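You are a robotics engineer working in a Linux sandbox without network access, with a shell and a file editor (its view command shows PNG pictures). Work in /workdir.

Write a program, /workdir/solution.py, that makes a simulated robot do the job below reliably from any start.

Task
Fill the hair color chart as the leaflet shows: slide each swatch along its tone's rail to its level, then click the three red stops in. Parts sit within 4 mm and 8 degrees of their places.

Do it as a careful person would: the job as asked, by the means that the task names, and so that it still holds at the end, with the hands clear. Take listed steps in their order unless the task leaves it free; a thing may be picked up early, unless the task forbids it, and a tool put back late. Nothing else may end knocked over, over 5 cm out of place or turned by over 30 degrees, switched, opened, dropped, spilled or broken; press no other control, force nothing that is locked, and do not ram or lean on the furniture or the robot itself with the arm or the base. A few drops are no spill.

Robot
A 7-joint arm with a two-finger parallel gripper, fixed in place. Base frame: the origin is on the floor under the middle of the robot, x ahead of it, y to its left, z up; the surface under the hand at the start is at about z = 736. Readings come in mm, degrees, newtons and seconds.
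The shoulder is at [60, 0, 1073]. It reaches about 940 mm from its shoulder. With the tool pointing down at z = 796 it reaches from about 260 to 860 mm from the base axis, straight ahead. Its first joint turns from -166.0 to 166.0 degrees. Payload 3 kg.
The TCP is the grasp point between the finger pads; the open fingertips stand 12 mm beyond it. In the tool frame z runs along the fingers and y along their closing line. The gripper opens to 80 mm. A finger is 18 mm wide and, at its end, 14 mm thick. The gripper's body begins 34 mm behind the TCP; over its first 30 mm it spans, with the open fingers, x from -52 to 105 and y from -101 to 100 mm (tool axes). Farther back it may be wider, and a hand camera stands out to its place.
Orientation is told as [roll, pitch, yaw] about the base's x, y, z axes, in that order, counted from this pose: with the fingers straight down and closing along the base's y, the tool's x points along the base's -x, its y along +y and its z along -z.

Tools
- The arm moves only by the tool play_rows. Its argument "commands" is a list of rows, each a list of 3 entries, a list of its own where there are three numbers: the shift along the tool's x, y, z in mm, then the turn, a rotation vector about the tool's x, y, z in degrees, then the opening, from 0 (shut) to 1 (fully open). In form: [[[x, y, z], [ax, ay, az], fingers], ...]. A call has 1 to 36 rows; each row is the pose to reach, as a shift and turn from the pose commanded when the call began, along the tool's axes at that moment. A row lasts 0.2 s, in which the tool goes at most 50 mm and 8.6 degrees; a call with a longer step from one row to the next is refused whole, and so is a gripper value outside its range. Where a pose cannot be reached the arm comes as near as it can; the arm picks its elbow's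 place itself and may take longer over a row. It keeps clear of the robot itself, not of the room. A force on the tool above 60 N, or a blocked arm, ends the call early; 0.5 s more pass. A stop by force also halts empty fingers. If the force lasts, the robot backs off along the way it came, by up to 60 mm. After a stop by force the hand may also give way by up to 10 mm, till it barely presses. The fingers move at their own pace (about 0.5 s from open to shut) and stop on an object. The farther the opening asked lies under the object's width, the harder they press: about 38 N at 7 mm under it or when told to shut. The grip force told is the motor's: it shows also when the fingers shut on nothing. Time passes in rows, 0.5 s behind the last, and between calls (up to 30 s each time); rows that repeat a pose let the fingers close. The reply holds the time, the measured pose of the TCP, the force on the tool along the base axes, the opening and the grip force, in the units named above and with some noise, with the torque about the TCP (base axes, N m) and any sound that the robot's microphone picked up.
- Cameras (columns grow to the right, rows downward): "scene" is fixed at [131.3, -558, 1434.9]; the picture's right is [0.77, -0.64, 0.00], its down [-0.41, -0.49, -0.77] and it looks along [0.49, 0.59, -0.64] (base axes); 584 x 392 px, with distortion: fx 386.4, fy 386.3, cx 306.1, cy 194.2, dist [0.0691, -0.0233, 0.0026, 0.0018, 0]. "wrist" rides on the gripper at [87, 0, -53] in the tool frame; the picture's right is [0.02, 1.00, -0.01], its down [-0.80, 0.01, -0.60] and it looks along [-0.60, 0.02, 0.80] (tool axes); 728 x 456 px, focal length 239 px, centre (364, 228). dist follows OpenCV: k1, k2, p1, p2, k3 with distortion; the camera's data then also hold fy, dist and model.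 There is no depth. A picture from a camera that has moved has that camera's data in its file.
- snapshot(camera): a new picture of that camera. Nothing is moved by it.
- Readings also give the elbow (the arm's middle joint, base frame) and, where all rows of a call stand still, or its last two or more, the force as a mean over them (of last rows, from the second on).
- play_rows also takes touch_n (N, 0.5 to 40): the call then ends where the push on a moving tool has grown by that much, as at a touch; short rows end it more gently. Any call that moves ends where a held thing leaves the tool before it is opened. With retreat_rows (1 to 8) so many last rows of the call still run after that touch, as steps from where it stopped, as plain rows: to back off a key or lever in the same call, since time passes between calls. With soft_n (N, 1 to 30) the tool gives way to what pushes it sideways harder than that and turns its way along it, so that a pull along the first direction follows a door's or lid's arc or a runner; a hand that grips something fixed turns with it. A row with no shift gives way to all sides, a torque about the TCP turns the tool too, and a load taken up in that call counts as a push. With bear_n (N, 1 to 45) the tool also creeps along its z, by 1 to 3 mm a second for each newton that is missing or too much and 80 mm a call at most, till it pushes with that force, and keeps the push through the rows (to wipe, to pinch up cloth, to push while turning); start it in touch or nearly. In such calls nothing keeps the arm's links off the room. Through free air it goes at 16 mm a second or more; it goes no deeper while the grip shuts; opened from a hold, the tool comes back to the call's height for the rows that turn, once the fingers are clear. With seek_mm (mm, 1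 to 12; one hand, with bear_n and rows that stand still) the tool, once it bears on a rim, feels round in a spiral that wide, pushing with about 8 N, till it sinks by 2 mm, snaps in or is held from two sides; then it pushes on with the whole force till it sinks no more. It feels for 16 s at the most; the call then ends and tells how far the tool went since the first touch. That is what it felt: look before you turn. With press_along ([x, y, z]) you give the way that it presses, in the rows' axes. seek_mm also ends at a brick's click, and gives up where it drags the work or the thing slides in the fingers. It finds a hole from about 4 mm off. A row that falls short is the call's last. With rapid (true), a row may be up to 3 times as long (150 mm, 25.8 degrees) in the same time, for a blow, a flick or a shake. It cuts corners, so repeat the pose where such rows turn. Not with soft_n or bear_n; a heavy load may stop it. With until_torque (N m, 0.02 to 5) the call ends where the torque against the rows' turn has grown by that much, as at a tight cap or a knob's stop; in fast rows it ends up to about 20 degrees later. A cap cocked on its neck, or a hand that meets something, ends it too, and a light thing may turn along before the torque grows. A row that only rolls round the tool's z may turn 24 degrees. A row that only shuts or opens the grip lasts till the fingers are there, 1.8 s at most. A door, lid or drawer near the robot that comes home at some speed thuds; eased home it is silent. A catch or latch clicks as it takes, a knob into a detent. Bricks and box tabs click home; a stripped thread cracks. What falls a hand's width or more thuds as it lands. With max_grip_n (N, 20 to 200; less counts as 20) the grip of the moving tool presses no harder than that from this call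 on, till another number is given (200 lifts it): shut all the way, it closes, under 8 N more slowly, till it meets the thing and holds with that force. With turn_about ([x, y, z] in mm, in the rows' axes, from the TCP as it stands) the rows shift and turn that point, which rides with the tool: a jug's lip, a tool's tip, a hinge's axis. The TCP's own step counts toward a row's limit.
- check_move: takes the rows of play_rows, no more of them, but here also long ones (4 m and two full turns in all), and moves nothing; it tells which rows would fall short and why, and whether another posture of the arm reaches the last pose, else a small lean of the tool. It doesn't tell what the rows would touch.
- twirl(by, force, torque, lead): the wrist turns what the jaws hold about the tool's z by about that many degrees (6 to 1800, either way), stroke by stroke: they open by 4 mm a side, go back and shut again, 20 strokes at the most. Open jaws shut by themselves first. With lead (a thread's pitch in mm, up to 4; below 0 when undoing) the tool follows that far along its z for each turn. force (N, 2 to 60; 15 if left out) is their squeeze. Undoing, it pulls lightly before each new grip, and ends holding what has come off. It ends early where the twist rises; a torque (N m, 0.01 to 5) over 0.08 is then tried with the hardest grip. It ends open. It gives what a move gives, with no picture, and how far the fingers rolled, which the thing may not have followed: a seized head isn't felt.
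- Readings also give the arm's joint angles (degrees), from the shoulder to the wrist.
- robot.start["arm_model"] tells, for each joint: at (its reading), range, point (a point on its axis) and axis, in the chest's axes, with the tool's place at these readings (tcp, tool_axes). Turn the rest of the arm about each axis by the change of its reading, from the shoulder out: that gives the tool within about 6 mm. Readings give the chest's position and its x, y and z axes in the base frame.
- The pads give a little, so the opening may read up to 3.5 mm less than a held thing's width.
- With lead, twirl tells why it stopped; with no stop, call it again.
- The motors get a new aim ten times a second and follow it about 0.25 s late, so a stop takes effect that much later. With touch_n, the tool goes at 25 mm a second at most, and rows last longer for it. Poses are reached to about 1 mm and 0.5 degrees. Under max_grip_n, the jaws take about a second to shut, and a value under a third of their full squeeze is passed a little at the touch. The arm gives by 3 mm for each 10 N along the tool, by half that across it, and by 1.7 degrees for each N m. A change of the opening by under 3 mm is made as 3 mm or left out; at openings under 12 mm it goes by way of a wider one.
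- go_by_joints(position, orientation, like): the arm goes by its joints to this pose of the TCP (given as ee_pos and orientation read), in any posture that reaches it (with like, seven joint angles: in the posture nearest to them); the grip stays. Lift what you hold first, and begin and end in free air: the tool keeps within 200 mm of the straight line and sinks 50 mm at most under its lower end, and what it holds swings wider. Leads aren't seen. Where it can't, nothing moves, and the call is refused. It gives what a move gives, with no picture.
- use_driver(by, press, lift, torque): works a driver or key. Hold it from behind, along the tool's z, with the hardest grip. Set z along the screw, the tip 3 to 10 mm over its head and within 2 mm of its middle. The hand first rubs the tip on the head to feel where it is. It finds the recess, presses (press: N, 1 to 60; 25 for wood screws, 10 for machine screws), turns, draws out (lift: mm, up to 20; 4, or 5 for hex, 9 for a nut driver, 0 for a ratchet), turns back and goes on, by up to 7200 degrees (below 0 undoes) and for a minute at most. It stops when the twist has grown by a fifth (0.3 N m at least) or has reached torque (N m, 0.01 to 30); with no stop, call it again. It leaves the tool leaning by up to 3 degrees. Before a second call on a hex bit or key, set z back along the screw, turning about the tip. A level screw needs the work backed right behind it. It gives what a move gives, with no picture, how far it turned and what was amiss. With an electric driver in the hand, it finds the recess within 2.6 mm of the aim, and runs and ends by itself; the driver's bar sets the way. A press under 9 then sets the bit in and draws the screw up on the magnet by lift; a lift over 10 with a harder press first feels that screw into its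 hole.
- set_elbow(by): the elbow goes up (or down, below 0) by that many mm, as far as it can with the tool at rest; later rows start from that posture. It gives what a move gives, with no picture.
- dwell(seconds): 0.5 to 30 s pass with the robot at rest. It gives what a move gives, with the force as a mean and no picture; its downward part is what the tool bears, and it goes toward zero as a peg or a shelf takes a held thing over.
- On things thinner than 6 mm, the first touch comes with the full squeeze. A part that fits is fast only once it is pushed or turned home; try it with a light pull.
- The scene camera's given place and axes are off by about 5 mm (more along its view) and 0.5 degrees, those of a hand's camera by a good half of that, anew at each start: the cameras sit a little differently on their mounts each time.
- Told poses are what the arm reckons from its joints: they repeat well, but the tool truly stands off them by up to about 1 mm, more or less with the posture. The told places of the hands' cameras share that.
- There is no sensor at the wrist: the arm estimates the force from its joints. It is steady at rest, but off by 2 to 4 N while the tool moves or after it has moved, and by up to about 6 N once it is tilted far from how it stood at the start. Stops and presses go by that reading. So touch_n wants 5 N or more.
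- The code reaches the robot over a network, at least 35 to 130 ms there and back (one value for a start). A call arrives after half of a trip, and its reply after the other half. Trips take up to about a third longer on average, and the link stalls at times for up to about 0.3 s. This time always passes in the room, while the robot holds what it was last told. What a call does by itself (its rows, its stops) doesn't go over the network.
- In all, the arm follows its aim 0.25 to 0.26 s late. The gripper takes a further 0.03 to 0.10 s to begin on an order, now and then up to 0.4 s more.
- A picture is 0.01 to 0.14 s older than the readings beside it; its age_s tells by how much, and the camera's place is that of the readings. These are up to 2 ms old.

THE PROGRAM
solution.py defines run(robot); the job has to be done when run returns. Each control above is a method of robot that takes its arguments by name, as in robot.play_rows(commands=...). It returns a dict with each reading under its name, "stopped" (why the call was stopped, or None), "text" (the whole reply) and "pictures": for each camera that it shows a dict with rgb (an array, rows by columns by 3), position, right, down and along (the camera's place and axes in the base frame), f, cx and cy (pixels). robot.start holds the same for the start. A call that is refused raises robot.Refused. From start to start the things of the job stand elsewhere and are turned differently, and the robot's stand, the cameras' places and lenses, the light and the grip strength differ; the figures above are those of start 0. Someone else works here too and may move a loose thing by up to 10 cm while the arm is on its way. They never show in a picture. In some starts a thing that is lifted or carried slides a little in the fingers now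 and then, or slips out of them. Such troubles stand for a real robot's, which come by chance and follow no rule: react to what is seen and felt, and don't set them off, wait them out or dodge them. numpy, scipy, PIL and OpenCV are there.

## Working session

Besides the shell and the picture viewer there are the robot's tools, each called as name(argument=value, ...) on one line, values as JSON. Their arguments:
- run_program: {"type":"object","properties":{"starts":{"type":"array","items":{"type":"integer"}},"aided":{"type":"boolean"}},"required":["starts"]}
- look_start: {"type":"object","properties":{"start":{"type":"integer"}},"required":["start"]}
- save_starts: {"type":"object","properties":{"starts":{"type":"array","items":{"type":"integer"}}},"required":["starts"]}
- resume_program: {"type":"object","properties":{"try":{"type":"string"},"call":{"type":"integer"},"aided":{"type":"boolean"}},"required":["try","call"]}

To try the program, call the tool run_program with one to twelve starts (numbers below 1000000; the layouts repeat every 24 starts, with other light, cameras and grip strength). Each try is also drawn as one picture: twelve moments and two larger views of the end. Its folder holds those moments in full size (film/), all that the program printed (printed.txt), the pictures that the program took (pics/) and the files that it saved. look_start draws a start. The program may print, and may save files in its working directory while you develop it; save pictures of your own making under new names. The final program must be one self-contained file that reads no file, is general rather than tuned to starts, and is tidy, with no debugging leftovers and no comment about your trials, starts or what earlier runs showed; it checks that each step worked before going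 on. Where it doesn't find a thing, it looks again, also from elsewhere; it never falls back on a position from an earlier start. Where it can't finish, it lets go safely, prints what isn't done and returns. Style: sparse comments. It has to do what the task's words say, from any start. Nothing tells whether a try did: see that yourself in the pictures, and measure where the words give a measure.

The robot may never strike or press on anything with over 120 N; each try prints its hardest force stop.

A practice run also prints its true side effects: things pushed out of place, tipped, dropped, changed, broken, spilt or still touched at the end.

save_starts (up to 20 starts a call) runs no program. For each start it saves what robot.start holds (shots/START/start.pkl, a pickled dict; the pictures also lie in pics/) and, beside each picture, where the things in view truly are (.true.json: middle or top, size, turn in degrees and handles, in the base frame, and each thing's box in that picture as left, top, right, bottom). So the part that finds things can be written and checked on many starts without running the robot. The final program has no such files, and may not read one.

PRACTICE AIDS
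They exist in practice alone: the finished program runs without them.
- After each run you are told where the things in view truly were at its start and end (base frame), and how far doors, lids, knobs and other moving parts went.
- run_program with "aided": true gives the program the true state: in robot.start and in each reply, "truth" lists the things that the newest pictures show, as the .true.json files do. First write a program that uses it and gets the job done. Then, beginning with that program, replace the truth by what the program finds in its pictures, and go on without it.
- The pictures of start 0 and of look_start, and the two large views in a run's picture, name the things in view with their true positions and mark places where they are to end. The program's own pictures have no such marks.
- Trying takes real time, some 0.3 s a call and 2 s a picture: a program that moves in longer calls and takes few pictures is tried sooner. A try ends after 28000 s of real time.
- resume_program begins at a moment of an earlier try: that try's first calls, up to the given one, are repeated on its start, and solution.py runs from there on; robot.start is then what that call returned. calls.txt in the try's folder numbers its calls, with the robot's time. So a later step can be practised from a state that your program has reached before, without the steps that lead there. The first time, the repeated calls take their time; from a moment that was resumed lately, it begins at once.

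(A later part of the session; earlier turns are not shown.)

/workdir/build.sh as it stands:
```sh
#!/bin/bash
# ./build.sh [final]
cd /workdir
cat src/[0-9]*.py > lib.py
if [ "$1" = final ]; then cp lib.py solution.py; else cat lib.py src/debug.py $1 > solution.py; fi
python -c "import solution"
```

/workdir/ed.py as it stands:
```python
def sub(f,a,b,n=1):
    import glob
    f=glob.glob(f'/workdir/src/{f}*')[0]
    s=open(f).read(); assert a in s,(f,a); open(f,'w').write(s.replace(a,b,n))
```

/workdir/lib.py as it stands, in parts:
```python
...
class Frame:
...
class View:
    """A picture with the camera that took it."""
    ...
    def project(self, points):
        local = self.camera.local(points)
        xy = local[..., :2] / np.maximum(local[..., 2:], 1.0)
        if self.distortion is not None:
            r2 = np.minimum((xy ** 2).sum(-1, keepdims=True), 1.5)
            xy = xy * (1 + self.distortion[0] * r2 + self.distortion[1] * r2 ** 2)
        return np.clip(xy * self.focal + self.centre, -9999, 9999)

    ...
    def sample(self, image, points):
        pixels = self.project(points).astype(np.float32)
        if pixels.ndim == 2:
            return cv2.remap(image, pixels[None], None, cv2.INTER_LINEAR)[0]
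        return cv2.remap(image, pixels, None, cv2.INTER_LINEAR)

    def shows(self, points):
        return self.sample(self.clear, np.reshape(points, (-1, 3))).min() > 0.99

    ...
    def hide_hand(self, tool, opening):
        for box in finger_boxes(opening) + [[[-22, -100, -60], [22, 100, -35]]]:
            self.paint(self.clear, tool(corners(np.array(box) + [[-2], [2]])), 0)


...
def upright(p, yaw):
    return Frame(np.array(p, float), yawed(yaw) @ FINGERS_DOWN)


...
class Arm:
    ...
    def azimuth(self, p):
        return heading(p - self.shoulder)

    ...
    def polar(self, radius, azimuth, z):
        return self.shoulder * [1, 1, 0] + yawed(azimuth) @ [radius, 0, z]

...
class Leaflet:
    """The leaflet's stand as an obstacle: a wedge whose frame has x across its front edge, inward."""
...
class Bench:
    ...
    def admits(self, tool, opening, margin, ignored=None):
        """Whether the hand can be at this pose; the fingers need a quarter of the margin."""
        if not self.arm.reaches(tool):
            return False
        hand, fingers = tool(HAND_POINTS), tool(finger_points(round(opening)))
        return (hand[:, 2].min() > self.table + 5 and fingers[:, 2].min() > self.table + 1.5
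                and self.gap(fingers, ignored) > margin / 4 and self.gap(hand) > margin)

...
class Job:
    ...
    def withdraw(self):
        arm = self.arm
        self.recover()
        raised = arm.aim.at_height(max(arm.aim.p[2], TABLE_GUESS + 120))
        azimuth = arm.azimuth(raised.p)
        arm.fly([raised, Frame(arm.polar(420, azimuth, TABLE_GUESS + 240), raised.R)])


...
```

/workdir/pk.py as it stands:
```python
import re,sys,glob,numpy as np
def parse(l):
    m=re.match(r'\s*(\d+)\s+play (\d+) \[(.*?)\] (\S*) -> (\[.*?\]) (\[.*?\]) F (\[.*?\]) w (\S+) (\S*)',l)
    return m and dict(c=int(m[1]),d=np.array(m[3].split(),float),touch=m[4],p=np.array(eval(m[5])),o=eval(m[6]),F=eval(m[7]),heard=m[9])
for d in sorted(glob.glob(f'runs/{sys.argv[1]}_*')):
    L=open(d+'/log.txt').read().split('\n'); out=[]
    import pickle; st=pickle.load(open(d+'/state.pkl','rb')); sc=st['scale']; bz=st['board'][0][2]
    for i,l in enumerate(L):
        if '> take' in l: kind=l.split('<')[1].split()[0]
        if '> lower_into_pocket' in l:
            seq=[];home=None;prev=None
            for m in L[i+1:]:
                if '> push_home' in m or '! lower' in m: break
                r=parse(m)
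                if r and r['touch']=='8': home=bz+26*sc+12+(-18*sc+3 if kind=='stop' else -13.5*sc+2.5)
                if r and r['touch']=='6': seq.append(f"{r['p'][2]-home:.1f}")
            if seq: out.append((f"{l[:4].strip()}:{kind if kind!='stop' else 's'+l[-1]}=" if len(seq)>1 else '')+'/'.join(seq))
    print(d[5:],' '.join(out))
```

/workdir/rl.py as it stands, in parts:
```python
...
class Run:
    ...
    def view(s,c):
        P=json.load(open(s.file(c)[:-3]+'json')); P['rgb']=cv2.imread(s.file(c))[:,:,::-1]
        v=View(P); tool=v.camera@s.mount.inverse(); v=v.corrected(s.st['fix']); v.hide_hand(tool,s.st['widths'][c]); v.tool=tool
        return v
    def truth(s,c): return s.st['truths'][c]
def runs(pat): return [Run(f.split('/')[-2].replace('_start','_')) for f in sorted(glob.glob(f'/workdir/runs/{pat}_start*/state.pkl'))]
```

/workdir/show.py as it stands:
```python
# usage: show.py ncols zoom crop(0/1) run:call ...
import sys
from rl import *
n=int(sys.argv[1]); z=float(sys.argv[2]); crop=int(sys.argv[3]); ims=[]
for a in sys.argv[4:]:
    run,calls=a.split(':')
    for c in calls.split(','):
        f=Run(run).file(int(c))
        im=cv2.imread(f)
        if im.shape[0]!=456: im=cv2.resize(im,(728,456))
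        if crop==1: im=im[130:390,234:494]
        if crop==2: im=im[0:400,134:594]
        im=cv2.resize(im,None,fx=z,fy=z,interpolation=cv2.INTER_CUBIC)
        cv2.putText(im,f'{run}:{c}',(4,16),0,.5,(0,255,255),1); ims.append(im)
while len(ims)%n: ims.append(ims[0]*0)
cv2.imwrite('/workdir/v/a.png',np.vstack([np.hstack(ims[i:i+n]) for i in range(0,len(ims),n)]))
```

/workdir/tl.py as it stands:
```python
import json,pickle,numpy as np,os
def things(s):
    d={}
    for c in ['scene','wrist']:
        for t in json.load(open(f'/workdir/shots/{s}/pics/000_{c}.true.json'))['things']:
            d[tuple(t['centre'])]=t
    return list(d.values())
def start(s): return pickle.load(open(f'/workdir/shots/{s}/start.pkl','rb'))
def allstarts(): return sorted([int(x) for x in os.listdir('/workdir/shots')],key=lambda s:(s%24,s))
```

run_program(starts=[107,111,114,118,139,121,123,126,129,140,141], aided=false)

```text
start 107: the program ran to its end; ended at 864 s after 565 calls; force stops 0; side effects: none; picture: runs/021_start107/film.png
truly, at the start (base frame, mm): color chart board middle [581.0, 155.0, 744.0], turned -177.0 degrees; hair swatch middle [376.0, 356.0, 745.0], turned -173.0 degrees; hair swatch middle [578.0, -31.0, 745.0], turned -108.0 degrees; hair swatch middle [436.0, 16.0, 745.0], turned 148.0 degrees; hair swatch middle [782.0, 417.0, 745.0], turned -161.0 degrees; hair swatch middle [637.0, -273.0, 745.0], turned 130.0 degrees; hair swatch middle [656.0, 373.0, 745.0], turned -88.0 degrees; hair swatch middle [508.0, 384.0, 745.0], turned 58.0 degrees; hair swatch middle [716.0, -168.0, 745.0], turned -179.0 degrees; hair swatch middle [488.0, -216.0, 745.0], turned 12.0 degrees; hair swatch middle [664.0, 549.0, 745.0],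 turned -69.0 degrees; hair swatch middle [586.0, -153.0, 745.0], turned 177.0 degrees; hair swatch middle [796.0, 301.0, 745.0], turned -68.0 degrees; rail stop middle [689.0, -93.0, 745.0], turned 145.0 degrees; rail stop middle [461.0, 530.0, 745.0], turned -48.0 degrees; rail stop middle [691.0, -18.0, 745.0], turned 103.0 degrees
truly, at the end (base frame, mm): color chart board middle [581.0, 155.0, 744.0], turned -176.0 degrees; hair swatch middle [634.0, 98.0, 757.0], turned -176.0 degrees; hair swatch middle [630.0, 167.0, 757.0], turned -177.0 degrees; hair swatch middle [625.0, 236.0, 757.0], turned -176.0 degrees; hair swatch middle [604.0, 96.0, 757.0], turned -177.0 degrees; hair swatch middle [599.0, 165.0, 757.0], turned -177.0 degrees; hair swatch middle [595.0, 234.0, 757.0], turned -176.0 degrees; hair swatch middle [573.0, 94.0, 757.0], turned -177.0 degrees; hair swatch middle [569.0, 163.0, 757.0], turned -177.0 degrees; hair swatch middle [565.0, 233.0, 757.0], turned -177.0 degrees; hair swatch middle [543.0, 92.0, 757.0], turned -177.0 degrees; hair swatch middle [539.0, 161.0, 757.0], turned -177.0 degrees; hair swatch middle [534.0, 230.0, 757.0], turned -177.0 degrees; rail stop middle [508.0, 139.0, 757.0], turned -177.0 degrees; rail stop middle [504.0, 208.0, 757.0], turned -176.0 degrees; rail stop middle [512.0, 70.0, 757.0], turned -176.0 degrees
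The chart is filled and its three stops are in.
calls 565 real 1073 troubles ['174 the arm was stopped on its way', '538 the arm was stopped on its way'] {'advance': 21, 'move_aside': 4, 'survey': 1, 'look_around': 2, 'find_fallen': 1, 'follow_board': 4}

start 111: the program ran to its end; ended at 1180 s after 723 calls; force stops 0; side effects: none; picture: runs/021_start111/film.png
truly, at the start (base frame, mm): color chart board middle [644.0, 196.0, 752.0], turned -82.0 degrees; hair swatch middle [727.0, 437.0, 753.0], turned 9.0 degrees; hair swatch middle [607.0, 358.0, 753.0], turned 74.0 degrees; hair swatch middle [522.0, -170.0, 753.0], turned 27.0 degrees; hair swatch middle [618.0, 560.0, 753.0], turned 147.0 degrees; hair swatch middle [345.0, 524.0, 753.0], turned 64.0 degrees; hair swatch middle [382.0, 418.0, 753.0], turned 10.0 degrees; hair swatch middle [762.0, -151.0, 753.0], turned 81.0 degrees; hair swatch middle [589.0, 17.0, 753.0], turned 8.0 degrees; hair swatch middle [558.0, 410.0, 753.0], turned -24.0 degrees; hair swatch middle [590.0, -71.0, 753.0], turned 92.0 degrees; hair swatch middle [631.0, -305.0, 753.0], turned -23.0 degrees; hair swatch middle [861.0, -113.0, 753.0], turned -5.0 degrees; rail stop middle [423.0, 81.0, 753.0], turned 77.0 degrees; rail stop middle [452.0, 550.0, 753.0], turned 161.0 degrees; rail stop middle [715.0, -39.0, 753.0], turned -7.0 degrees
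truly, at the end (base frame, mm): color chart board middle [644.0, 197.0, 752.0], turned -82.0 degrees; hair swatch middle [697.0, 254.0, 764.0], turned -82.0 degrees; hair swatch middle [628.0, 244.0, 764.0], turned -82.0 degrees; hair swatch middle [559.0, 235.0, 764.0], turned -82.0 degrees; hair swatch middle [701.0, 224.0, 764.0], turned -82.0 degrees; hair swatch middle [632.0, 214.0, 764.0], turned -82.0 degrees; hair swatch middle [564.0, 205.0, 764.0], turned -82.0 degrees; hair swatch middle [705.0, 194.0, 764.0], turned -82.0 degrees; hair swatch middle [636.0, 184.0, 764.0], turned -82.0 degrees; hair swatch middle [568.0, 175.0, 764.0], turned -82.0 degrees; hair swatch middle [709.0, 164.0, 764.0], turned -82.0 degrees; hair swatch middle [640.0, 154.0, 764.0], turned -82.0 degrees; hair swatch middle [573.0, 145.0, 764.0], turned -82.0 degrees; rail stop middle [734.0, 136.0, 764.0], turned 98.0 degrees; rail stop middle [597.0, 116.0, 764.0], turned -82.0 degrees; rail stop middle [665.0, 126.0, 764.0], turned -82.0 degrees
The chart is filled and its three stops are in.
calls 723 real 1428 troubles ["52 the fingers don't hold it", '169 the arm was stopped on its way', "569 it doesn't go into the pocket", "608 it doesn't go into the pocket"] {'advance': 23, 'move_aside': 5, 'survey': 2, 'look_around': 5, 'find_fallen': 3, 'follow_board': 6, 'untwist': 1}

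start 114: the program ran to its end; ended at 741 s after 490 calls; force stops 0; side effects: none; picture: runs/021_start114/film.png
truly, at the start (base frame, mm): color chart board middle [633.0, -33.0, 744.0], turned 3.0 degrees; hair swatch middle [357.0, -282.0, 745.0], turned -68.0 degrees; hair swatch middle [679.0, 250.0, 745.0], turned 128.0 degrees; hair swatch middle [658.0, -271.0, 745.0], turned -111.0 degrees; hair swatch middle [473.0, -242.0, 745.0], turned -4.0 degrees; hair swatch middle [630.0, 173.0, 745.0], turned 95.0 degrees; hair swatch middle [599.0, -355.0, 745.0], turned 5.0 degrees; hair swatch middle [753.0, -334.0, 745.0], turned -11.0 degrees; hair swatch middle [400.0, 403.0, 745.0], turned -83.0 degrees; hair swatch middle [442.0, 30.0, 745.0], turned -38.0 degrees; hair swatch middle [484.0, 274.0, 745.0], turned -86.0 degrees; hair swatch middle [671.0, 427.0, 745.0], turned 97.0 degrees; hair swatch middle [368.0, -143.0, 745.0], turned 177.0 degrees; rail stop middle [719.0, -228.0, 745.0], turned -163.0 degrees; rail stop middle [538.0, 241.0, 745.0], turned 34.0 degrees; rail stop middle [453.0, -130.0, 745.0], turned -86.0 degrees
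truly, at the end (base frame, mm): color chart board middle [632.0, -33.0, 744.0], turned 3.0 degrees; hair swatch middle [579.0, 25.0, 756.0], turned 3.0 degrees; hair swatch middle [582.0, -45.0, 756.0], turned 3.0 degrees; hair swatch middle [586.0, -115.0, 756.0], turned 2.0 degrees; hair swatch middle [610.0, 27.0, 756.0], turned 3.0 degrees; hair swatch middle [613.0, -43.0, 756.0], turned 3.0 degrees; hair swatch middle [617.0, -114.0, 756.0], turned 2.0 degrees; hair swatch middle [641.0, 28.0, 756.0], turned 3.0 degrees; hair swatch middle [644.0, -41.0, 756.0], turned 3.0 degrees; hair swatch middle [647.0, -112.0, 756.0], turned 2.0 degrees; hair swatch middle [671.0, 30.0, 756.0], turned 3.0 degrees; hair swatch middle [675.0, -40.0, 756.0], turned 3.0 degrees; hair swatch middle [678.0, -110.0, 756.0], turned 2.0 degrees; rail stop middle [706.0, -18.0, 756.0], turned 2.0 degrees; rail stop middle [710.0, -88.0, 756.0], turned -177.0 degrees; color chart leaflet middle [887.0, -81.0, 869.0], turned -89.0 degrees
The chart is filled and its three stops are in.
calls 490 real 953 troubles ["74 it doesn't go into the pocket"] {'advance': 16, 'survey': 1, 'follow_board': 7}

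start 118: the program ran to its end; ended at 764 s after 505 calls; force stops 0; side effects: none; picture: runs/021_start118/film.png
truly, at the start (base frame, mm): color chart board middle [458.0, 482.0, 754.0], turned -35.0 degrees; hair swatch middle [607.0, 236.0, 755.0], turned 4.0 degrees; hair swatch middle [328.0, 741.0, 755.0], turned -61.0 degrees; hair swatch middle [450.0, 180.0, 755.0], turned 91.0 degrees; hair swatch middle [144.0, 781.0, 755.0], turned 151.0 degrees; hair swatch middle [99.0, 452.0, 755.0], turned -93.0 degrees; hair swatch middle [261.0, 608.0, 755.0], turned -46.0 degrees; hair swatch middle [748.0, 398.0, 755.0], turned 107.0 degrees; hair swatch middle [44.0, 725.0, 755.0], turned 43.0 degrees; hair swatch middle [201.0, 397.0, 755.0], turned 111.0 degrees; hair swatch middle [729.0, 310.0, 755.0], turned -53.0 degrees; hair swatch middle [356.0, 320.0, 755.0], turned 167.0 degrees; hair swatch middle [874.0, 251.0, 755.0], turned 131.0 degrees; rail stop middle [516.0, 133.0, 755.0], turned 176.0 degrees; rail stop middle [287.0, 798.0, 755.0], turned 66.0 degrees; rail stop middle [563.0, 48.0, 755.0], turned 33.0 degrees
truly, at the end (base frame, mm): color chart board middle [458.0, 482.0, 754.0], turned -35.0 degrees; hair swatch middle [452.0, 565.0, 767.0], turned -35.0 degrees; hair swatch middle [409.0, 504.0, 767.0], turned -35.0 degrees; hair swatch middle [367.0, 443.0, 767.0], turned -35.0 degrees; hair swatch middle [478.0, 547.0, 767.0], turned -35.0 degrees; hair swatch middle [436.0, 485.0, 767.0], turned -35.0 degrees; hair swatch middle [393.0, 424.0, 767.0], turned -35.0 degrees; hair swatch middle [505.0, 527.0, 767.0], turned -35.0 degrees; hair swatch middle [462.0, 467.0, 767.0], turned -35.0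 degrees; hair swatch middle [420.0, 406.0, 767.0], turned -35.0 degrees; hair swatch middle [531.0, 509.0, 767.0], turned -36.0 degrees; hair swatch middle [490.0, 449.0, 767.0], turned -35.0 degrees; hair swatch middle [446.0, 387.0, 767.0], turned -35.0 degrees; rail stop middle [572.0, 508.0, 767.0], turned 145.0 degrees; rail stop middle [530.0, 447.0, 767.0], turned -35.0 degrees; rail stop middle [487.0, 386.0, 767.0], turned 145.0 degrees
The chart is filled and its three stops are in.
calls 505 real 950 troubles ['80 the arm was stopped on its way', '124 the arm was stopped on its way'] {'advance': 19, 'move_aside': 3, 'survey': 1, 'look_around': 2, 'find_fallen': 1, 'follow_board': 4}

start 139: the program ran to its end; ended at 916 s after 596 calls; force stops 0; side effects: none; picture: runs/021_start139/film.png
truly, at the start (base frame, mm): color chart board middle [661.0, 38.0, 753.0], turned -82.0 degrees; hair swatch middle [407.0, -79.0, 754.0], turned -6.0 degrees; hair swatch middle [471.0, 116.0, 754.0], turned 140.0 degrees; hair swatch middle [461.0, 237.0, 754.0], turned 153.0 degrees; hair swatch middle [752.0, -226.0, 754.0], turned 156.0 degrees; hair swatch middle [782.0, 261.0, 754.0], turned 3.0 degrees; hair swatch middle [532.0, -450.0, 754.0], turned -16.0 degrees; hair swatch middle [634.0, -162.0, 754.0], turned 95.0 degrees; hair swatch middle [654.0, -328.0, 754.0], turned 169.0 degrees; hair swatch middle [568.0, 276.0, 754.0], turned -135.0 degrees; hair swatch middle [847.0, 347.0, 754.0], turned -65.0 degrees; hair swatch middle [660.0, 239.0, 754.0], turned 62.0 degrees; hair swatch middle [409.0, -366.0, 754.0], turned 26.0 degrees; rail stop middle [499.0, -305.0, 754.0], turned 23.0 degrees; rail stop middle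 [570.0, 425.0, 754.0], turned 35.0 degrees; rail stop middle [535.0, -135.0, 754.0], turned -64.0 degrees
truly, at the end (base frame, mm): color chart board middle [661.0, 39.0, 753.0], turned -82.0 degrees; hair swatch middle [716.0, 98.0, 766.0], turned -83.0 degrees; hair swatch middle [645.0, 88.0, 766.0], turned -83.0 degrees; hair swatch middle [572.0, 79.0, 766.0], turned -82.0 degrees; hair swatch middle [720.0, 67.0, 766.0], turned -83.0 degrees; hair swatch middle [649.0, 57.0, 766.0], turned -83.0 degrees; hair swatch middle [577.0, 47.0, 766.0], turned -82.0 degrees; hair swatch middle [724.0, 35.0, 766.0], turned -83.0 degrees; hair swatch middle [653.0, 26.0, 766.0], turned -83.0 degrees; hair swatch middle [581.0, 16.0, 766.0], turned -83.0 degrees; hair swatch middle [729.0, 4.0, 766.0], turned -83.0 degrees; hair swatch middle [657.0, -6.0, 766.0], turned -83.0 degrees; hair swatch middle [586.0, -16.0, 766.0], turned -83.0 degrees; rail stop middle [683.0, -36.0, 766.0], turned 97.0 degrees; rail stop middle [611.0, -46.0, 766.0], turned -83.0 degrees; rail stop middle [755.0, -26.0, 766.0], turned 97.0 degrees
The chart is filled and its three stops are in.
calls 596 real 1122 troubles ["130 the fingers don't hold it"] {'advance': 17, 'move_aside': 1, 'survey': 3, 'look_around': 3, 'find_fallen': 4, 'follow_board': 3, 'untwist': 2}

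start 121: the program ran to its end; ended at 868 s after 567 calls; force stops 0; side effects: none; picture: runs/021_start121/film.png
truly, at the start (base frame, mm): color chart board middle [649.0, 161.0, 749.0], turned -99.0 degrees; hair swatch middle [636.0, 382.0, 750.0], turned 112.0 degrees; hair swatch middle [580.0, -140.0, 750.0], turned 38.0 degrees; hair swatch middle [535.0, -205.0, 750.0], turned 90.0 degrees; hair swatch middle [512.0, 427.0, 750.0], turned -30.0 degrees; hair swatch middle [364.0, 476.0, 750.0], turned -25.0 degrees; hair swatch middle [574.0, 545.0, 750.0], turned 104.0 degrees; hair swatch middle [476.0, -139.0, 750.0], turned 26.0 degrees; hair swatch middle [455.0, 223.0, 750.0], turned -131.0 degrees; hair swatch middle [655.0, -48.0, 750.0], turned 29.0 degrees; hair swatch middle [426.0, 36.0, 750.0], turned 32.0 degrees; hair swatch middle [727.0, 366.0, 750.0], turned 166.0 degrees; hair swatch middle [386.0, -90.0, 750.0], turned -92.0 degrees; rail stop middle [764.0, -98.0, 750.0], turned 94.0 degrees; rail stop middle [781.0, 500.0, 750.0], turned 161.0 degrees; rail stop middle [658.0, -331.0, 750.0], turned -133.0 degrees
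truly, at the end (base frame, mm): color chart board middle [649.0, 162.0, 749.0], turned -99.0 degrees; hair swatch middle [722.0, 203.0, 763.0], turned -99.0 degrees; hair swatch middle [649.0, 216.0, 763.0], turned -99.0 degrees; hair swatch middle [574.0, 228.0, 763.0], turned -100.0 degrees; hair swatch middle [717.0, 171.0, 763.0], turned -99.0 degrees; hair swatch middle [643.0, 183.0, 763.0], turned -99.0 degrees; hair swatch middle [568.0, 196.0, 763.0], turned -100.0 degrees; hair swatch middle [712.0, 138.0, 763.0], turned -99.0 degrees; hair swatch middle [638.0, 151.0, 763.0], turned -99.0 degrees; hair swatch middle [564.0, 163.0, 763.0], turned -100.0 degrees; hair swatch middle [707.0, 106.0, 763.0], turned -100.0 degrees; hair swatch middle [633.0, 118.0, 763.0], turned -99.0 degrees; hair swatch middle [557.0, 131.0, 763.0], turned -99.0 degrees; rail stop middle [722.0, 69.0, 763.0], turned -99.0 degrees; rail stop middle [574.0, 93.0, 763.0], turned 81.0 degrees; rail stop middle [648.0, 81.0, 763.0], turned 81.0 degrees
The chart is filled and its three stops are in.
calls 567 real 1083 troubles ['81 the arm was stopped on its way', "291 it doesn't go into the pocket"] {'advance': 21, 'move_aside': 5, 'survey': 1, 'look_around': 1, 'follow_board': 4}

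start 123: the program ran to its end; ended at 1309 s after 823 calls; force stops 0; side effects: none; picture: runs/021_start123/film.png
truly, at the start (base frame, mm): color chart board middle [657.0, -56.0, 746.0], turned -95.0 degrees; hair swatch middle [626.0, 135.0, 747.0], turned -120.0 degrees; hair swatch middle [742.0, -241.0, 747.0], turned -70.0 degrees; hair swatch middle [687.0, -382.0, 747.0], turned -100.0 degrees; hair swatch middle [631.0, -464.0, 747.0], turned 146.0 degrees; hair swatch middle [471.0, -50.0, 747.0], turned 133.0 degrees; hair swatch middle [610.0, -295.0, 747.0], turned -126.0 degrees; hair swatch middle [432.0, 99.0, 747.0], turned -41.0 degrees; hair swatch middle [365.0, -301.0, 747.0], turned 1.0 degrees; hair swatch middle [784.0, 330.0, 747.0], turned 3.0 degrees; hair swatch middle [501.0, -256.0, 747.0], turned -83.0 degrees; hair swatch middle [563.0, 288.0, 747.0], turned 62.0 degrees; hair swatch middle [672.0, 203.0, 747.0], turned 61.0 degrees; rail stop middle [388.0, -125.0, 747.0], turned -143.0 degrees; rail stop middle [645.0, 362.0, 747.0], turned 1.0 degrees; rail stop middle [510.0, -335.0, 747.0], turned 3.0 degrees
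truly, at the end (base frame, mm): color chart board middle [657.0, -56.0, 746.0], turned -95.0 degrees; hair swatch middle [730.0, -6.0, 760.0], turned -95.0 degrees; hair swatch middle [652.0, 1.0, 760.0], turned -95.0 degrees; hair swatch middle [573.0, 8.0, 760.0], turned -95.0 degrees; hair swatch middle [727.0, -41.0, 760.0], turned -95.0 degrees; hair swatch middle [648.0, -34.0, 760.0], turned -95.0 degrees; hair swatch middle [570.0, -27.0, 760.0], turned -95.0 degrees; hair swatch middle [724.0, -75.0, 760.0], turned -95.0 degrees; hair swatch middle [646.0, -68.0, 760.0], turned -95.0 degrees; hair swatch middle [567.0, -61.0, 760.0], turned -95.0 degrees; hair swatch middle [720.0, -110.0, 760.0], turned -95.0 degrees; hair swatch middle [642.0, -103.0, 760.0], turned -95.0 degrees; hair swatch middle [564.0, -96.0, 760.0], turned -95.0 degrees; rail stop middle [741.0, -148.0, 760.0], turned -95.0 degrees; rail stop middle [583.0, -134.0, 760.0], turned -95.0 degrees; rail stop middle [662.0, -141.0, 760.0], turned 85.0 degrees
The chart is filled and its three stops are in.
calls 823 real 1570 troubles ["48 the fingers don't hold it", "86 it doesn't go into the pocket", '147 the arm was stopped on its way', "460 it doesn't go into the pocket", "589 it doesn't go into the pocket", "636 the fingers don't hold it"] {'advance': 28, 'move_aside': 7, 'survey': 1, 'look_around': 8, 'find_fallen': 5, 'follow_board': 5}

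start 126: the program ran to its end; ended at 728 s after 481 calls; force stops 0; side effects: none; picture: runs/021_start126/film.png
truly, at the start (base frame, mm): color chart board middle [644.0, 54.0, 744.0], turned -76.0 degrees; hair swatch middle [628.0, -321.0, 745.0], turned -24.0 degrees; hair swatch middle [638.0, 380.0, 745.0], turned 40.0 degrees; hair swatch middle [396.0, 310.0, 745.0], turned -151.0 degrees; hair swatch middle [839.0, 284.0, 745.0], turned 14.0 degrees; hair swatch middle [516.0, 460.0, 745.0], turned -122.0 degrees; hair swatch middle [512.0, -327.0, 745.0], turned 128.0 degrees; hair swatch middle [720.0, 254.0, 745.0], turned -90.0 degrees; hair swatch middle [714.0, 332.0, 745.0], turned -104.0 degrees; hair swatch middle [470.0, 171.0, 745.0], turned -164.0 degrees; hair swatch middle [444.0, -107.0, 745.0], turned -157.0 degrees; hair swatch middle [686.0, -226.0, 745.0], turned -138.0 degrees; hair swatch middle [421.0, 1.0, 745.0], turned -12.0 degrees; rail stop middle [353.0, -137.0, 745.0], turned -120.0 degrees; rail stop middle [615.0, 203.0, 745.0], turned 133.0 degrees; rail stop middle [743.0, -134.0, 745.0], turned 32.0 degrees
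truly, at the end (base frame, mm): color chart board middle [644.0, 55.0, 744.0], turned -76.0 degrees; hair swatch middle [691.0, 118.0, 756.0], turned -76.0 degrees; hair swatch middle [623.0, 101.0, 756.0], turned -76.0 degrees; hair swatch middle [555.0, 83.0, 756.0], turned -76.0 degrees; hair swatch middle [698.0, 88.0, 756.0], turned -76.0 degrees; hair swatch middle [631.0, 71.0, 756.0], turned -76.0 degrees; hair swatch middle [562.0, 53.0, 756.0], turned -76.0 degrees; hair swatch middle [706.0, 59.0, 756.0], turned -76.0 degrees; hair swatch middle [638.0, 41.0, 756.0], turned -76.0 degrees; hair swatch middle [571.0, 24.0, 756.0], turned -76.0 degrees; hair swatch middle [714.0, 29.0, 756.0], turned -76.0 degrees; hair swatch middle [645.0, 11.0, 756.0], turned -76.0 degrees; hair swatch middle [578.0, -6.0, 756.0], turned -76.0 degrees; rail stop middle [606.0, -32.0, 756.0], turned 104.0 degrees; rail stop middle [674.0, -15.0, 756.0], turned -75.0 degrees; rail stop middle [742.0, 3.0, 756.0], turned 104.0 degrees
The chart is filled and its three stops are in.
calls 481 real 877 troubles [] {'advance': 17, 'move_aside': 2, 'survey': 1, 'follow_board': 2, 'untwist': 1}

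start 129: the program ran to its end; ended at 677 s after 467 calls; force stops 0; side effects: none; picture: runs/021_start129/film.png
truly, at the start (base frame, mm): color chart board middle [523.0, 452.0, 750.0], turned -44.0 degrees; hair swatch middle [692.0, 267.0, 750.0], turned -142.0 degrees; hair swatch middle [470.0, 685.0, 750.0], turned 133.0 degrees; hair swatch middle [286.0, 709.0, 750.0], turned -96.0 degrees; hair swatch middle [419.0, 760.0, 750.0], turned -140.0 degrees; hair swatch middle [432.0, 227.0, 750.0], turned 42.0 degrees; hair swatch middle [763.0, 346.0, 750.0], turned 119.0 degrees; hair swatch middle [153.0, 437.0, 750.0], turned -125.0 degrees; hair swatch middle [635.0, 172.0, 750.0], turned 10.0 degrees; hair swatch middle [738.0, 92.0, 750.0], turned 125.0 degrees; hair swatch middle [617.0, 82.0, 750.0], turned -160.0 degrees; hair swatch middle [370.0, 572.0, 750.0], turned -44.0 degrees; hair swatch middle [128.0, 670.0, 750.0], turned -81.0 degrees; rail stop middle [523.0, 18.0, 751.0], turned 42.0 degrees; rail stop middle [331.0, 352.0, 751.0], turned 113.0 degrees; rail stop middle [701.0, 380.0, 751.0], turned 58.0 degrees
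truly, at the end (base frame, mm): color chart board middle [522.0, 453.0, 750.0], turned -44.0 degrees; hair swatch middle [529.0, 535.0, 762.0], turned -44.0 degrees; hair swatch middle [479.0, 482.0, 762.0], turned -44.0 degrees; hair swatch middle [428.0, 430.0, 762.0], turned -44.0 degrees; hair swatch middle [552.0, 513.0, 762.0], turned -44.0 degrees; hair swatch middle [501.0, 460.0, 762.0], turned -44.0 degrees; hair swatch middle [450.0, 407.0, 762.0], turned -44.0 degrees; hair swatch middle [575.0, 490.0, 762.0], turned -44.0 degrees; hair swatch middle [525.0, 438.0, 762.0], turned -44.0 degrees; hair swatch middle [474.0, 385.0, 762.0], turned -44.0 degrees; hair swatch middle [599.0, 468.0, 763.0], turned -44.0 degrees; hair swatch middle [548.0, 416.0, 762.0], turned -44.0 degrees; hair swatch middle [497.0, 362.0, 762.0], turned -44.0 degrees; rail stop middle [536.0, 355.0, 763.0], turned 136.0 degrees; rail stop middle [637.0, 460.0, 763.0], turned 136.0 degrees; rail stop middle [587.0, 408.0, 763.0], turned 136.0 degrees
The chart is filled and its three stops are in.
calls 467 real 868 troubles [] {'advance': 16, 'move_aside': 1, 'survey': 1, 'follow_board': 3}

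start 140: the program ran to its end; ended at 770 s after 480 calls; force stops 0; side effects: none; picture: runs/021_start140/film.png
truly, at the start (base frame, mm): color chart board middle [646.0, 83.0, 747.0], turned 97.0 degrees; hair swatch middle [515.0, -172.0, 748.0], turned -33.0 degrees; hair swatch middle [628.0, -180.0, 748.0], turned 25.0 degrees; hair swatch middle [532.0, 267.0, 748.0], turned -79.0 degrees; hair swatch middle [343.0, 320.0, 748.0], turned -139.0 degrees; hair swatch middle [451.0, -291.0, 748.0], turned -122.0 degrees; hair swatch middle [454.0, 415.0, 748.0], turned -68.0 degrees; hair swatch middle [629.0, 438.0, 748.0], turned -97.0 degrees; hair swatch middle [419.0, 85.0, 748.0], turned 153.0 degrees; hair swatch middle [762.0, 431.0, 748.0], turned 154.0 degrees; hair swatch middle [712.0, 336.0, 748.0], turned -60.0 degrees; hair swatch middle [479.0, -410.0, 748.0], turned -129.0 degrees; hair swatch middle [723.0, -143.0, 748.0], turned -25.0 degrees; rail stop middle [461.0, -98.0, 748.0], turned 36.0 degrees; rail stop middle [724.0, 250.0, 748.0], turned 137.0 degrees; rail stop middle [855.0, -261.0, 748.0], turned 91.0 degrees
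truly, at the end (base frame, mm): color chart board middle [646.0, 83.0, 747.0], turned 97.0 degrees; hair swatch middle [588.0, 23.0, 760.0], turned 97.0 degrees; hair swatch middle [662.0, 32.0, 760.0], turned 97.0 degrees; hair swatch middle [736.0, 41.0, 760.0], turned 97.0 degrees; hair swatch middle [583.0, 55.0, 760.0], turned 97.0 degrees; hair swatch middle [658.0, 64.0, 760.0], turned 97.0 degrees; hair swatch middle [732.0, 73.0, 760.0], turned 97.0 degrees; hair swatch middle [579.0, 88.0, 760.0], turned 97.0 degrees; hair swatch middle [653.0, 97.0, 760.0], turned 97.0 degrees; hair swatch middle [729.0, 106.0, 760.0], turned 96.0 degrees; hair swatch middle [575.0, 120.0, 760.0], turned 96.0 degrees; hair swatch middle [649.0, 129.0, 760.0], turned 97.0 degrees; hair swatch middle [725.0, 138.0, 760.0], turned 96.0 degrees; rail stop middle [624.0, 161.0, 760.0], turned -83.0 degrees; rail stop middle [549.0, 152.0, 760.0], turned 97.0 degrees; rail stop middle [698.0, 170.0, 760.0], turned 97.0 degrees
The chart is filled and its three stops are in.
calls 480 real 929 troubles ['154 the arm was stopped on its way'] {'advance': 18, 'move_aside': 2, 'survey': 1, 'look_around': 1, 'follow_board': 4, 'untwist': 1}

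start 141: the program ran to its end; ended at 856 s after 595 calls; force stops 0; side effects: none; picture: runs/021_start141/film.png
truly, at the start (base frame, mm): color chart board middle [679.0, 78.0, 759.0], turned -101.0 degrees; hair swatch middle [762.0, 455.0, 760.0], turned 55.0 degrees; hair swatch middle [546.0, 372.0, 760.0], turned -152.0 degrees; hair swatch middle [469.0, -209.0, 760.0], turned -6.0 degrees; hair swatch middle [669.0, -187.0, 760.0], turned -36.0 degrees; hair swatch middle [501.0, 175.0, 760.0], turned 27.0 degrees; hair swatch middle [740.0, -224.0, 760.0], turned -143.0 degrees; hair swatch middle [826.0, -91.0, 760.0], turned 87.0 degrees; hair swatch middle [454.0, 349.0, 760.0], turned -170.0 degrees; hair swatch middle [559.0, -147.0, 760.0], turned -133.0 degrees; hair swatch middle [446.0, -15.0, 760.0], turned 151.0 degrees; hair swatch middle [778.0, 333.0, 760.0], turned 55.0 degrees; hair swatch middle [844.0, -335.0, 760.0], turned -139.0 degrees; rail stop middle [624.0, -342.0, 760.0], turned 67.0 degrees; rail stop middle [682.0, 224.0, 760.0], turned -11.0 degrees; rail stop middle [550.0, -80.0, 760.0], turned 81.0 degrees
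truly, at the end (base frame, mm): color chart board middle [679.0, 78.0, 759.0], turned -101.0 degrees; hair swatch middle [752.0, 118.0, 772.0], turned -101.0 degrees; hair swatch middle [680.0, 132.0, 772.0], turned -101.0 degrees; hair swatch middle [607.0, 146.0, 772.0], turned -101.0 degrees; hair swatch middle [746.0, 86.0, 772.0], turned -101.0 degrees; hair swatch middle [674.0, 100.0, 772.0], turned -101.0 degrees; hair swatch middle [600.0, 114.0, 772.0], turned -101.0 degrees; hair swatch middle [740.0, 54.0, 772.0], turned -101.0 degrees; hair swatch middle [667.0, 68.0, 772.0], turned -101.0 degrees; hair swatch middle [595.0, 82.0, 772.0], turned -101.0 degrees; hair swatch middle [733.0, 23.0, 772.0], turned -102.0 degrees; hair swatch middle [660.0, 37.0, 772.0], turned -102.0 degrees; hair swatch middle [589.0, 50.0, 772.0], turned -101.0 degrees; rail stop middle [603.0, 13.0, 772.0], turned -101.0 degrees; rail stop middle [676.0, -1.0, 772.0], turned -101.0 degrees; rail stop middle [748.0, -15.0, 772.0], turned -101.0 degrees
The chart is filled and its three stops are in.
calls 595 real 1101 troubles ["345 it doesn't go into the pocket", '360 the arm was stopped on its way', "540 it doesn't go into the pocket"] {'advance': 22, 'move_aside': 3, 'survey': 1, 'look_around': 1, 'follow_board': 5}
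```

```bash
cd /workdir; python pk.py 021 | sed -E 's/ -?[0-9]\.[0-9]( |$)/ /g; s/ -?[0-9]\.[0-9]( |$)/ /g'; ./ev 021_139 0 9999 | grep -v -e recognize -e push_home | cut -c1-150 | head -40
```

```text
021_start107 -0.9 -0.1 2.7 501:sC=5.7/5.6/5.7/5.7/6.4/6.2/6.2/1.1 
021_start111 -0.0 -1.0 544:9V=3.6/3.6/3.3/3.5/3.4/3.1/3.3/3.1/3.2/3.2 583:9V=3.5/3.5/3.4/3.4/3.4/3.6/3.3/3.3/3.3/3.4 1.8
021_start114 51:3N=6.6/6.6/6.4/6.6/6.7/6.3/6.4/6.3/6.5/6.3 0.2 0.4 0.5 
021_start118 -0.2 -0.1 -0.3 
021_start121 0.1 268:7N=3.6/3.6/3.6/3.7/3.6/3.5/3.5/3.6/3.5/3.5 -0.4 1.2 
021_start123 63:3N=3.3/3.3/3.2/3.4/3.3/3.4/3.2/3.3/3.3/3.3 0.1 437:7N=3.3/3.3/3.3/3.5/3.1/3.2/3.1/3.3/3.0/3.3 566:7V=4.7/4.7/4.6/4.6/4.5/4.4/4.3/4.4/4.4/4.6 2.7 771:sC=4.8/4.7/1.7 
021_start126 0.6 0.4 -0.5 
021_start129 0.1 0.1 0.1 388:sN=4.4/4.4/1.8 
021_start139 0.2 -0.4 0.2 531:sN=4.3/4.3/1.2 557:sC=3.7/1.0 
021_start140 -0.0 -0.5 0.4 
021_start141 0.3 -0.4 322:9N=4.8/4.7/4.9/4.7/4.8/4.8/4.7/4.9/4.7/4.7 2.1 515:sC=4.1/4.1/5.9/6.8/3.8/3.8/7.1/3.8/3.8/7.6 
 18 > survey
 130 ! advance the fingers don't hold it
 132 > look_around [ 744.2 -245.3 767.8]
 302 > survey 0 150
 332 > find_fallen 9N [554.5 596.5 766.7]
 338 fit_fallen 3 <9N [617.1 630.1 759. ] 88 s=0.23 up=[0.1,0.95,0.29]>
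 344 fit_fallen 3 <9N [594.8 645.4 768.3] -178 s=0.14 up=[0.9,0.44,-0.01]>
 344 > find_fallen 9N [419.5 674.5 766.7]
 352 fit_fallen 4 <9N [398.7 671.4 744.5] 80 s=0.18 up=[0.16,0.83,-0.54]>
 352 > find_fallen 9N [419.5 518.6 766.7]
 360 fit_fallen 4 <9N [430.5 568.6 757.6] 59 s=0.11 up=[-0.58,0.25,-0.78]>
 360 > look_around [464.5 596.5 766.7]
 364 > find_fallen 9N [464.5 596.5 766.7]
 370 fit_fallen 3 <9N [522.7 634.7 747.6] -90 s=0.24 up=[-0.12,0.87,-0.47]>
 378 fit_fallen 4 <9N [526.1 643.5 744.9] 86 s=0.15 up=[0.04,0.77,-0.64]>
 378 > survey 60 130
 413 < any_grasp G([ 0. -26.8 -8.7] yaw-120 lean50 w24 o54 c180 land rest)
 425 < put_down True
 433 > look_around [573.5 269.8 766.7]
 489 > follow_board
 503 > follow_board
 582 > follow_board
```

```bash
cd /workdir && ./lg 021_139 298 332 | grep -v -e play -e snap| cut -c1-150; echo; ./lg 021_121 264 295 | grep -e 'play 5 \[0. 0. 0' -e 'STOP 1' | cut -c1-120;  ./lg 021_114 47 78 | grep -e 'play 5 \[0. 0. 0' -e 'STOP 1' -e 'STOP 9' | cut -c1-120; python show.py 2 1 0 021_139:308,310
```

```text
 298 < recognize <7V [602.7 18.5 778.6] -83 s=0.96>
 302 < recognize <7V [602.9 18.3 778.6] -83 s=0.96>
 302 < board_is_in_place True
 302 > fit 9N N
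 302 > find 9N N
 302 > survey 0 150
 321 > untwist
 322 go_b 1 [0 0 0] -> [398.3,-247.6,1021.4] [0.1,0.2,-36.1] F [0.8,1.0,-2.0] w 80.0 t 480.4 q [-36,-18,0,146,0,52,0]
 326 > examine <9N [464.5 596.5 766.7] 180 s=0.79> F[464.5 596.5 767.8]y180
 332 > find_fallen 9N [554.5 596.5 766.7]

 267 play 5 [0. 0. 0.] -> [516.0,-69.9,763.9] [0.1,-0.2,-55.0] F [1.2,-1.0,1.6] w 8.8 t 421.5 q [-17,25,6,142,-12,13,55]
 294 play 13 [ 0.3 -0.3 25.7] 6 -> [516.6,-70.5,767.6] [0.2,0.2,-55.0] F [0.1,-0.3,-0.1] w 8.4 STOP 10: the force on the
 295 play 5 [0. 0. 0.] -> [516.7,-70.4,767.5] [0.2,0.2,-55.0] F [-0.1,-0.4,-0.2] w 21.6 t 469.0 q [-18,24,7,142,-10,14,5
 50 play 5 [0. 0. 0.] -> [377.3,-273.4,759.4] [0.0,0.1,111.8] F [-0.9,1.3,1.0] w 7.9 t 78.2 q [-10,25,-22,147,44,13,-185
 78 play 5 [0. 0. 0.] -> [376.3,-273.2,765.3] [-0.1,0.1,111.8] F [-0.1,0.3,1.9] w 20.5 t 124.9 q [-13,23,-20,148,39,13,-
```

View /workdir/v/a.png

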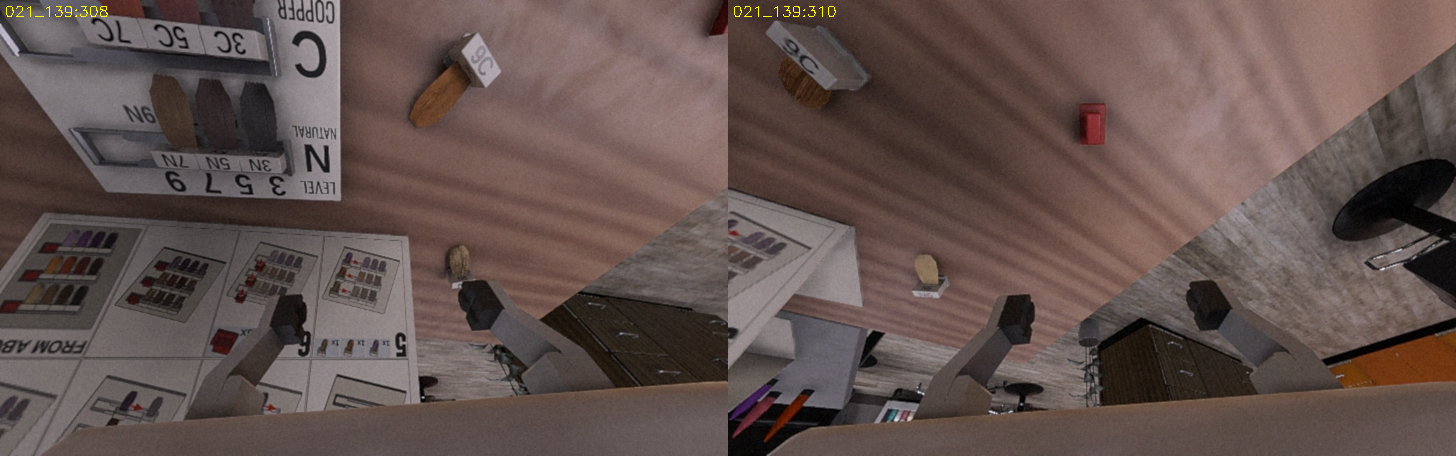

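```bash
cd /workdir; cat > t16.py <<'E'
from rl import *
from tl import start
class Rb: pass
designs={'now':((720,(-36,-12,12,36)),(560,(45,15,-15,-45)),(400,(-40,0,40))),
'a':((780,(-40,-21,0,21,40)),(590,(45,15,-15,-45)),(410,(-40,0,40))),
'b':((780,(-44,-26,-9,9,26,44)),(590,(48,24,0,-24,-48)),(410,(-40,0,40))),
'c':((770,(-42,-22,0,22,42)),(590,(46,20,-20,-46)),(410,(-38,0,38))),
}
for name,D in designs.items():
    allp=[];worst=[]
    for R in runs('018')+runs('015'):
        r=Rb(); r.start=start(int(R.name.split('_')[1])); j=Job(r); b=j.bench; arm=j.arm; b.board,b.scale=R.board,R.scale
        L=R.st['leaflet']; b.leaflet=Leaflet(Frame(L[0],L[1]),L[2],L[3])
        v0=View(r.start['pictures']['wrist']); v0.hide_hand(arm.tool,80); v0.clear=cv2.erode(v0.clear,np.ones((25,25)),borderValue=0)
        rng=np.random.default_rng(0)
        P=np.array([[*(np.array(t['centre'][:2])+rng.uniform(-22,22,2)),b.top] for t in R.truth(0) for _ in range(4) if 'swatch' in t['name'] or 'stop' in t['name']])
        S=[]
        for radius,sides in D:
            for az in arm.azimuth(b.board.p)+np.array(sides):
                pose=next(p for p in (upright(arm.polar(radius-back,az,b.table+150),az) for back in range(0,260,20)) if b.admits(p,80,25))
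                v=copy.copy(v0); v.camera=pose@arm.mount
                row=[]
                for p in P:
                    px=v.project(p+np.array([[0,0,0],[1,0,0],[0,1,0]])); row.append(1/np.linalg.svd(px[1:]-px[0])[1][-1] if v.shows(p) else 9)
                S.append(row)
        S=np.sort(S,0); allp.append(S[:2].T)
    A=np.vstack(allp); print(name,'best',np.percentile(A[:,0],[50,90,97,99,100]).round(2),'second',np.percentile(A[:,1],[50,90,97]).round(2))
E
python t16.py 2>&1 | tail -5
```

```text
now best [0.92 1.43 2.   2.29 2.51] second [1.25 2.52 9.  ]
a best [0.92 1.36 1.5  1.72 6.04] second [1.31 2.52 9.  ]
b best [0.91 1.35 1.5  1.72 9.  ] second [1.11 1.56 9.  ]
c best [0.9  1.35 1.55 1.82 2.13] second [1.28 2.45 9.  ]
```

```bash
cd /workdir && python - <<'E'
import re
s=open('t16.py').read()
s=re.sub(r"designs=\{.*?\n\}", """designs={'d':((770,(-42,-24,-8,8,24,42)),(590,(48,24,0,-24,-48)),(405,(-38,0,38))),
'e':((770,(-42,-22,0,22,42)),(590,(48,24,0,-24,-48)),(400,(-45,-15,15,45))),
'f':((780,(-42,-24,-8,8,24,42)),(580,(48,24,0,-24,-48)),(400,(-45,-15,15,45))),
}""", s, flags=re.S)
open('t16.py','w').write(s)
E
python t16.py 2>&1 | tail -5; cat src/55_fallen.py | head -5 >/dev/null
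```

```text
d best [0.9  1.35 1.56 1.84 9.  ] second [1.11 1.58 9.  ]
e best [0.9  1.36 1.55 1.82 2.13] second [1.18 1.62 1.81]
f best [0.91 1.4  1.52 1.73 5.29] second [1.09 1.51 1.66]
```

```bash
cd /workdir && python - <<'E'
from ed import sub
sub('60','''        for radius, sides in ((720, (-36, -12, 12, 36)), (560, (45, 15, -15, -45)), (400, (-40, 0, 40))):
''','''        for radius, sides in SURVEY_RINGS:
''')
sub('60','for back in range(0, 200, 20))','for back in range(0, 260, 20))')
sub('60','class Bench:','''# Where the hand looks from: distance from the shoulder, and angles to either side of the board.
SURVEY_RINGS = ((770, (-42, -22, 0, 22, 42)), (590, (48, 24, 0, -24, -48)), (400, (-45, -15, 15, 45)))


class Bench:''')
sub('70','''    with suppress(Trouble):
        job.withdraw()''','''    with suppress(Trouble, robot.Refused):
        job.withdraw()''')
E
./build.sh; python - <<'E'
from rl import *
seen={}
for R in runs('021')+runs('020')+runs('018'):
    k=int(R.name.split('_')[1])%24
    if k in seen: continue
    L=R.st['leaflet']; F=Frame(L[0],L[1]); v=R.view(16); s=L[2]/201
    y,z=np.meshgrid(np.linspace(200,-200,330)*s,np.linspace(250,0,220)*s)
    im=v.sample(v.rgb,F(np.stack([L[3]*z,y,z],-1))); im=np.clip(im*220/np.percentile(im,90),0,255).astype(np.uint8)
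    cv2.putText(im,str(k),(2,14),0,0.5,(255,0,0),1); seen[k]=im
print(sorted(seen))
ims=[seen[k] for k in sorted(seen)]; ims+=[0*ims[0]]*(-len(ims)%5)
cv2.imwrite('v/leaflets.png',np.vstack([np.hstack(ims[i:i+5]) for i in range(0,len(ims),5)])[:,:,::-1])
E
```

```text
[0, 1, 2, 3, 4, 5, 6, 7, 8, 9, 10, 11, 12, 13, 14, 15, 16, 17, 18, 19, 20, 21, 22, 23]
```

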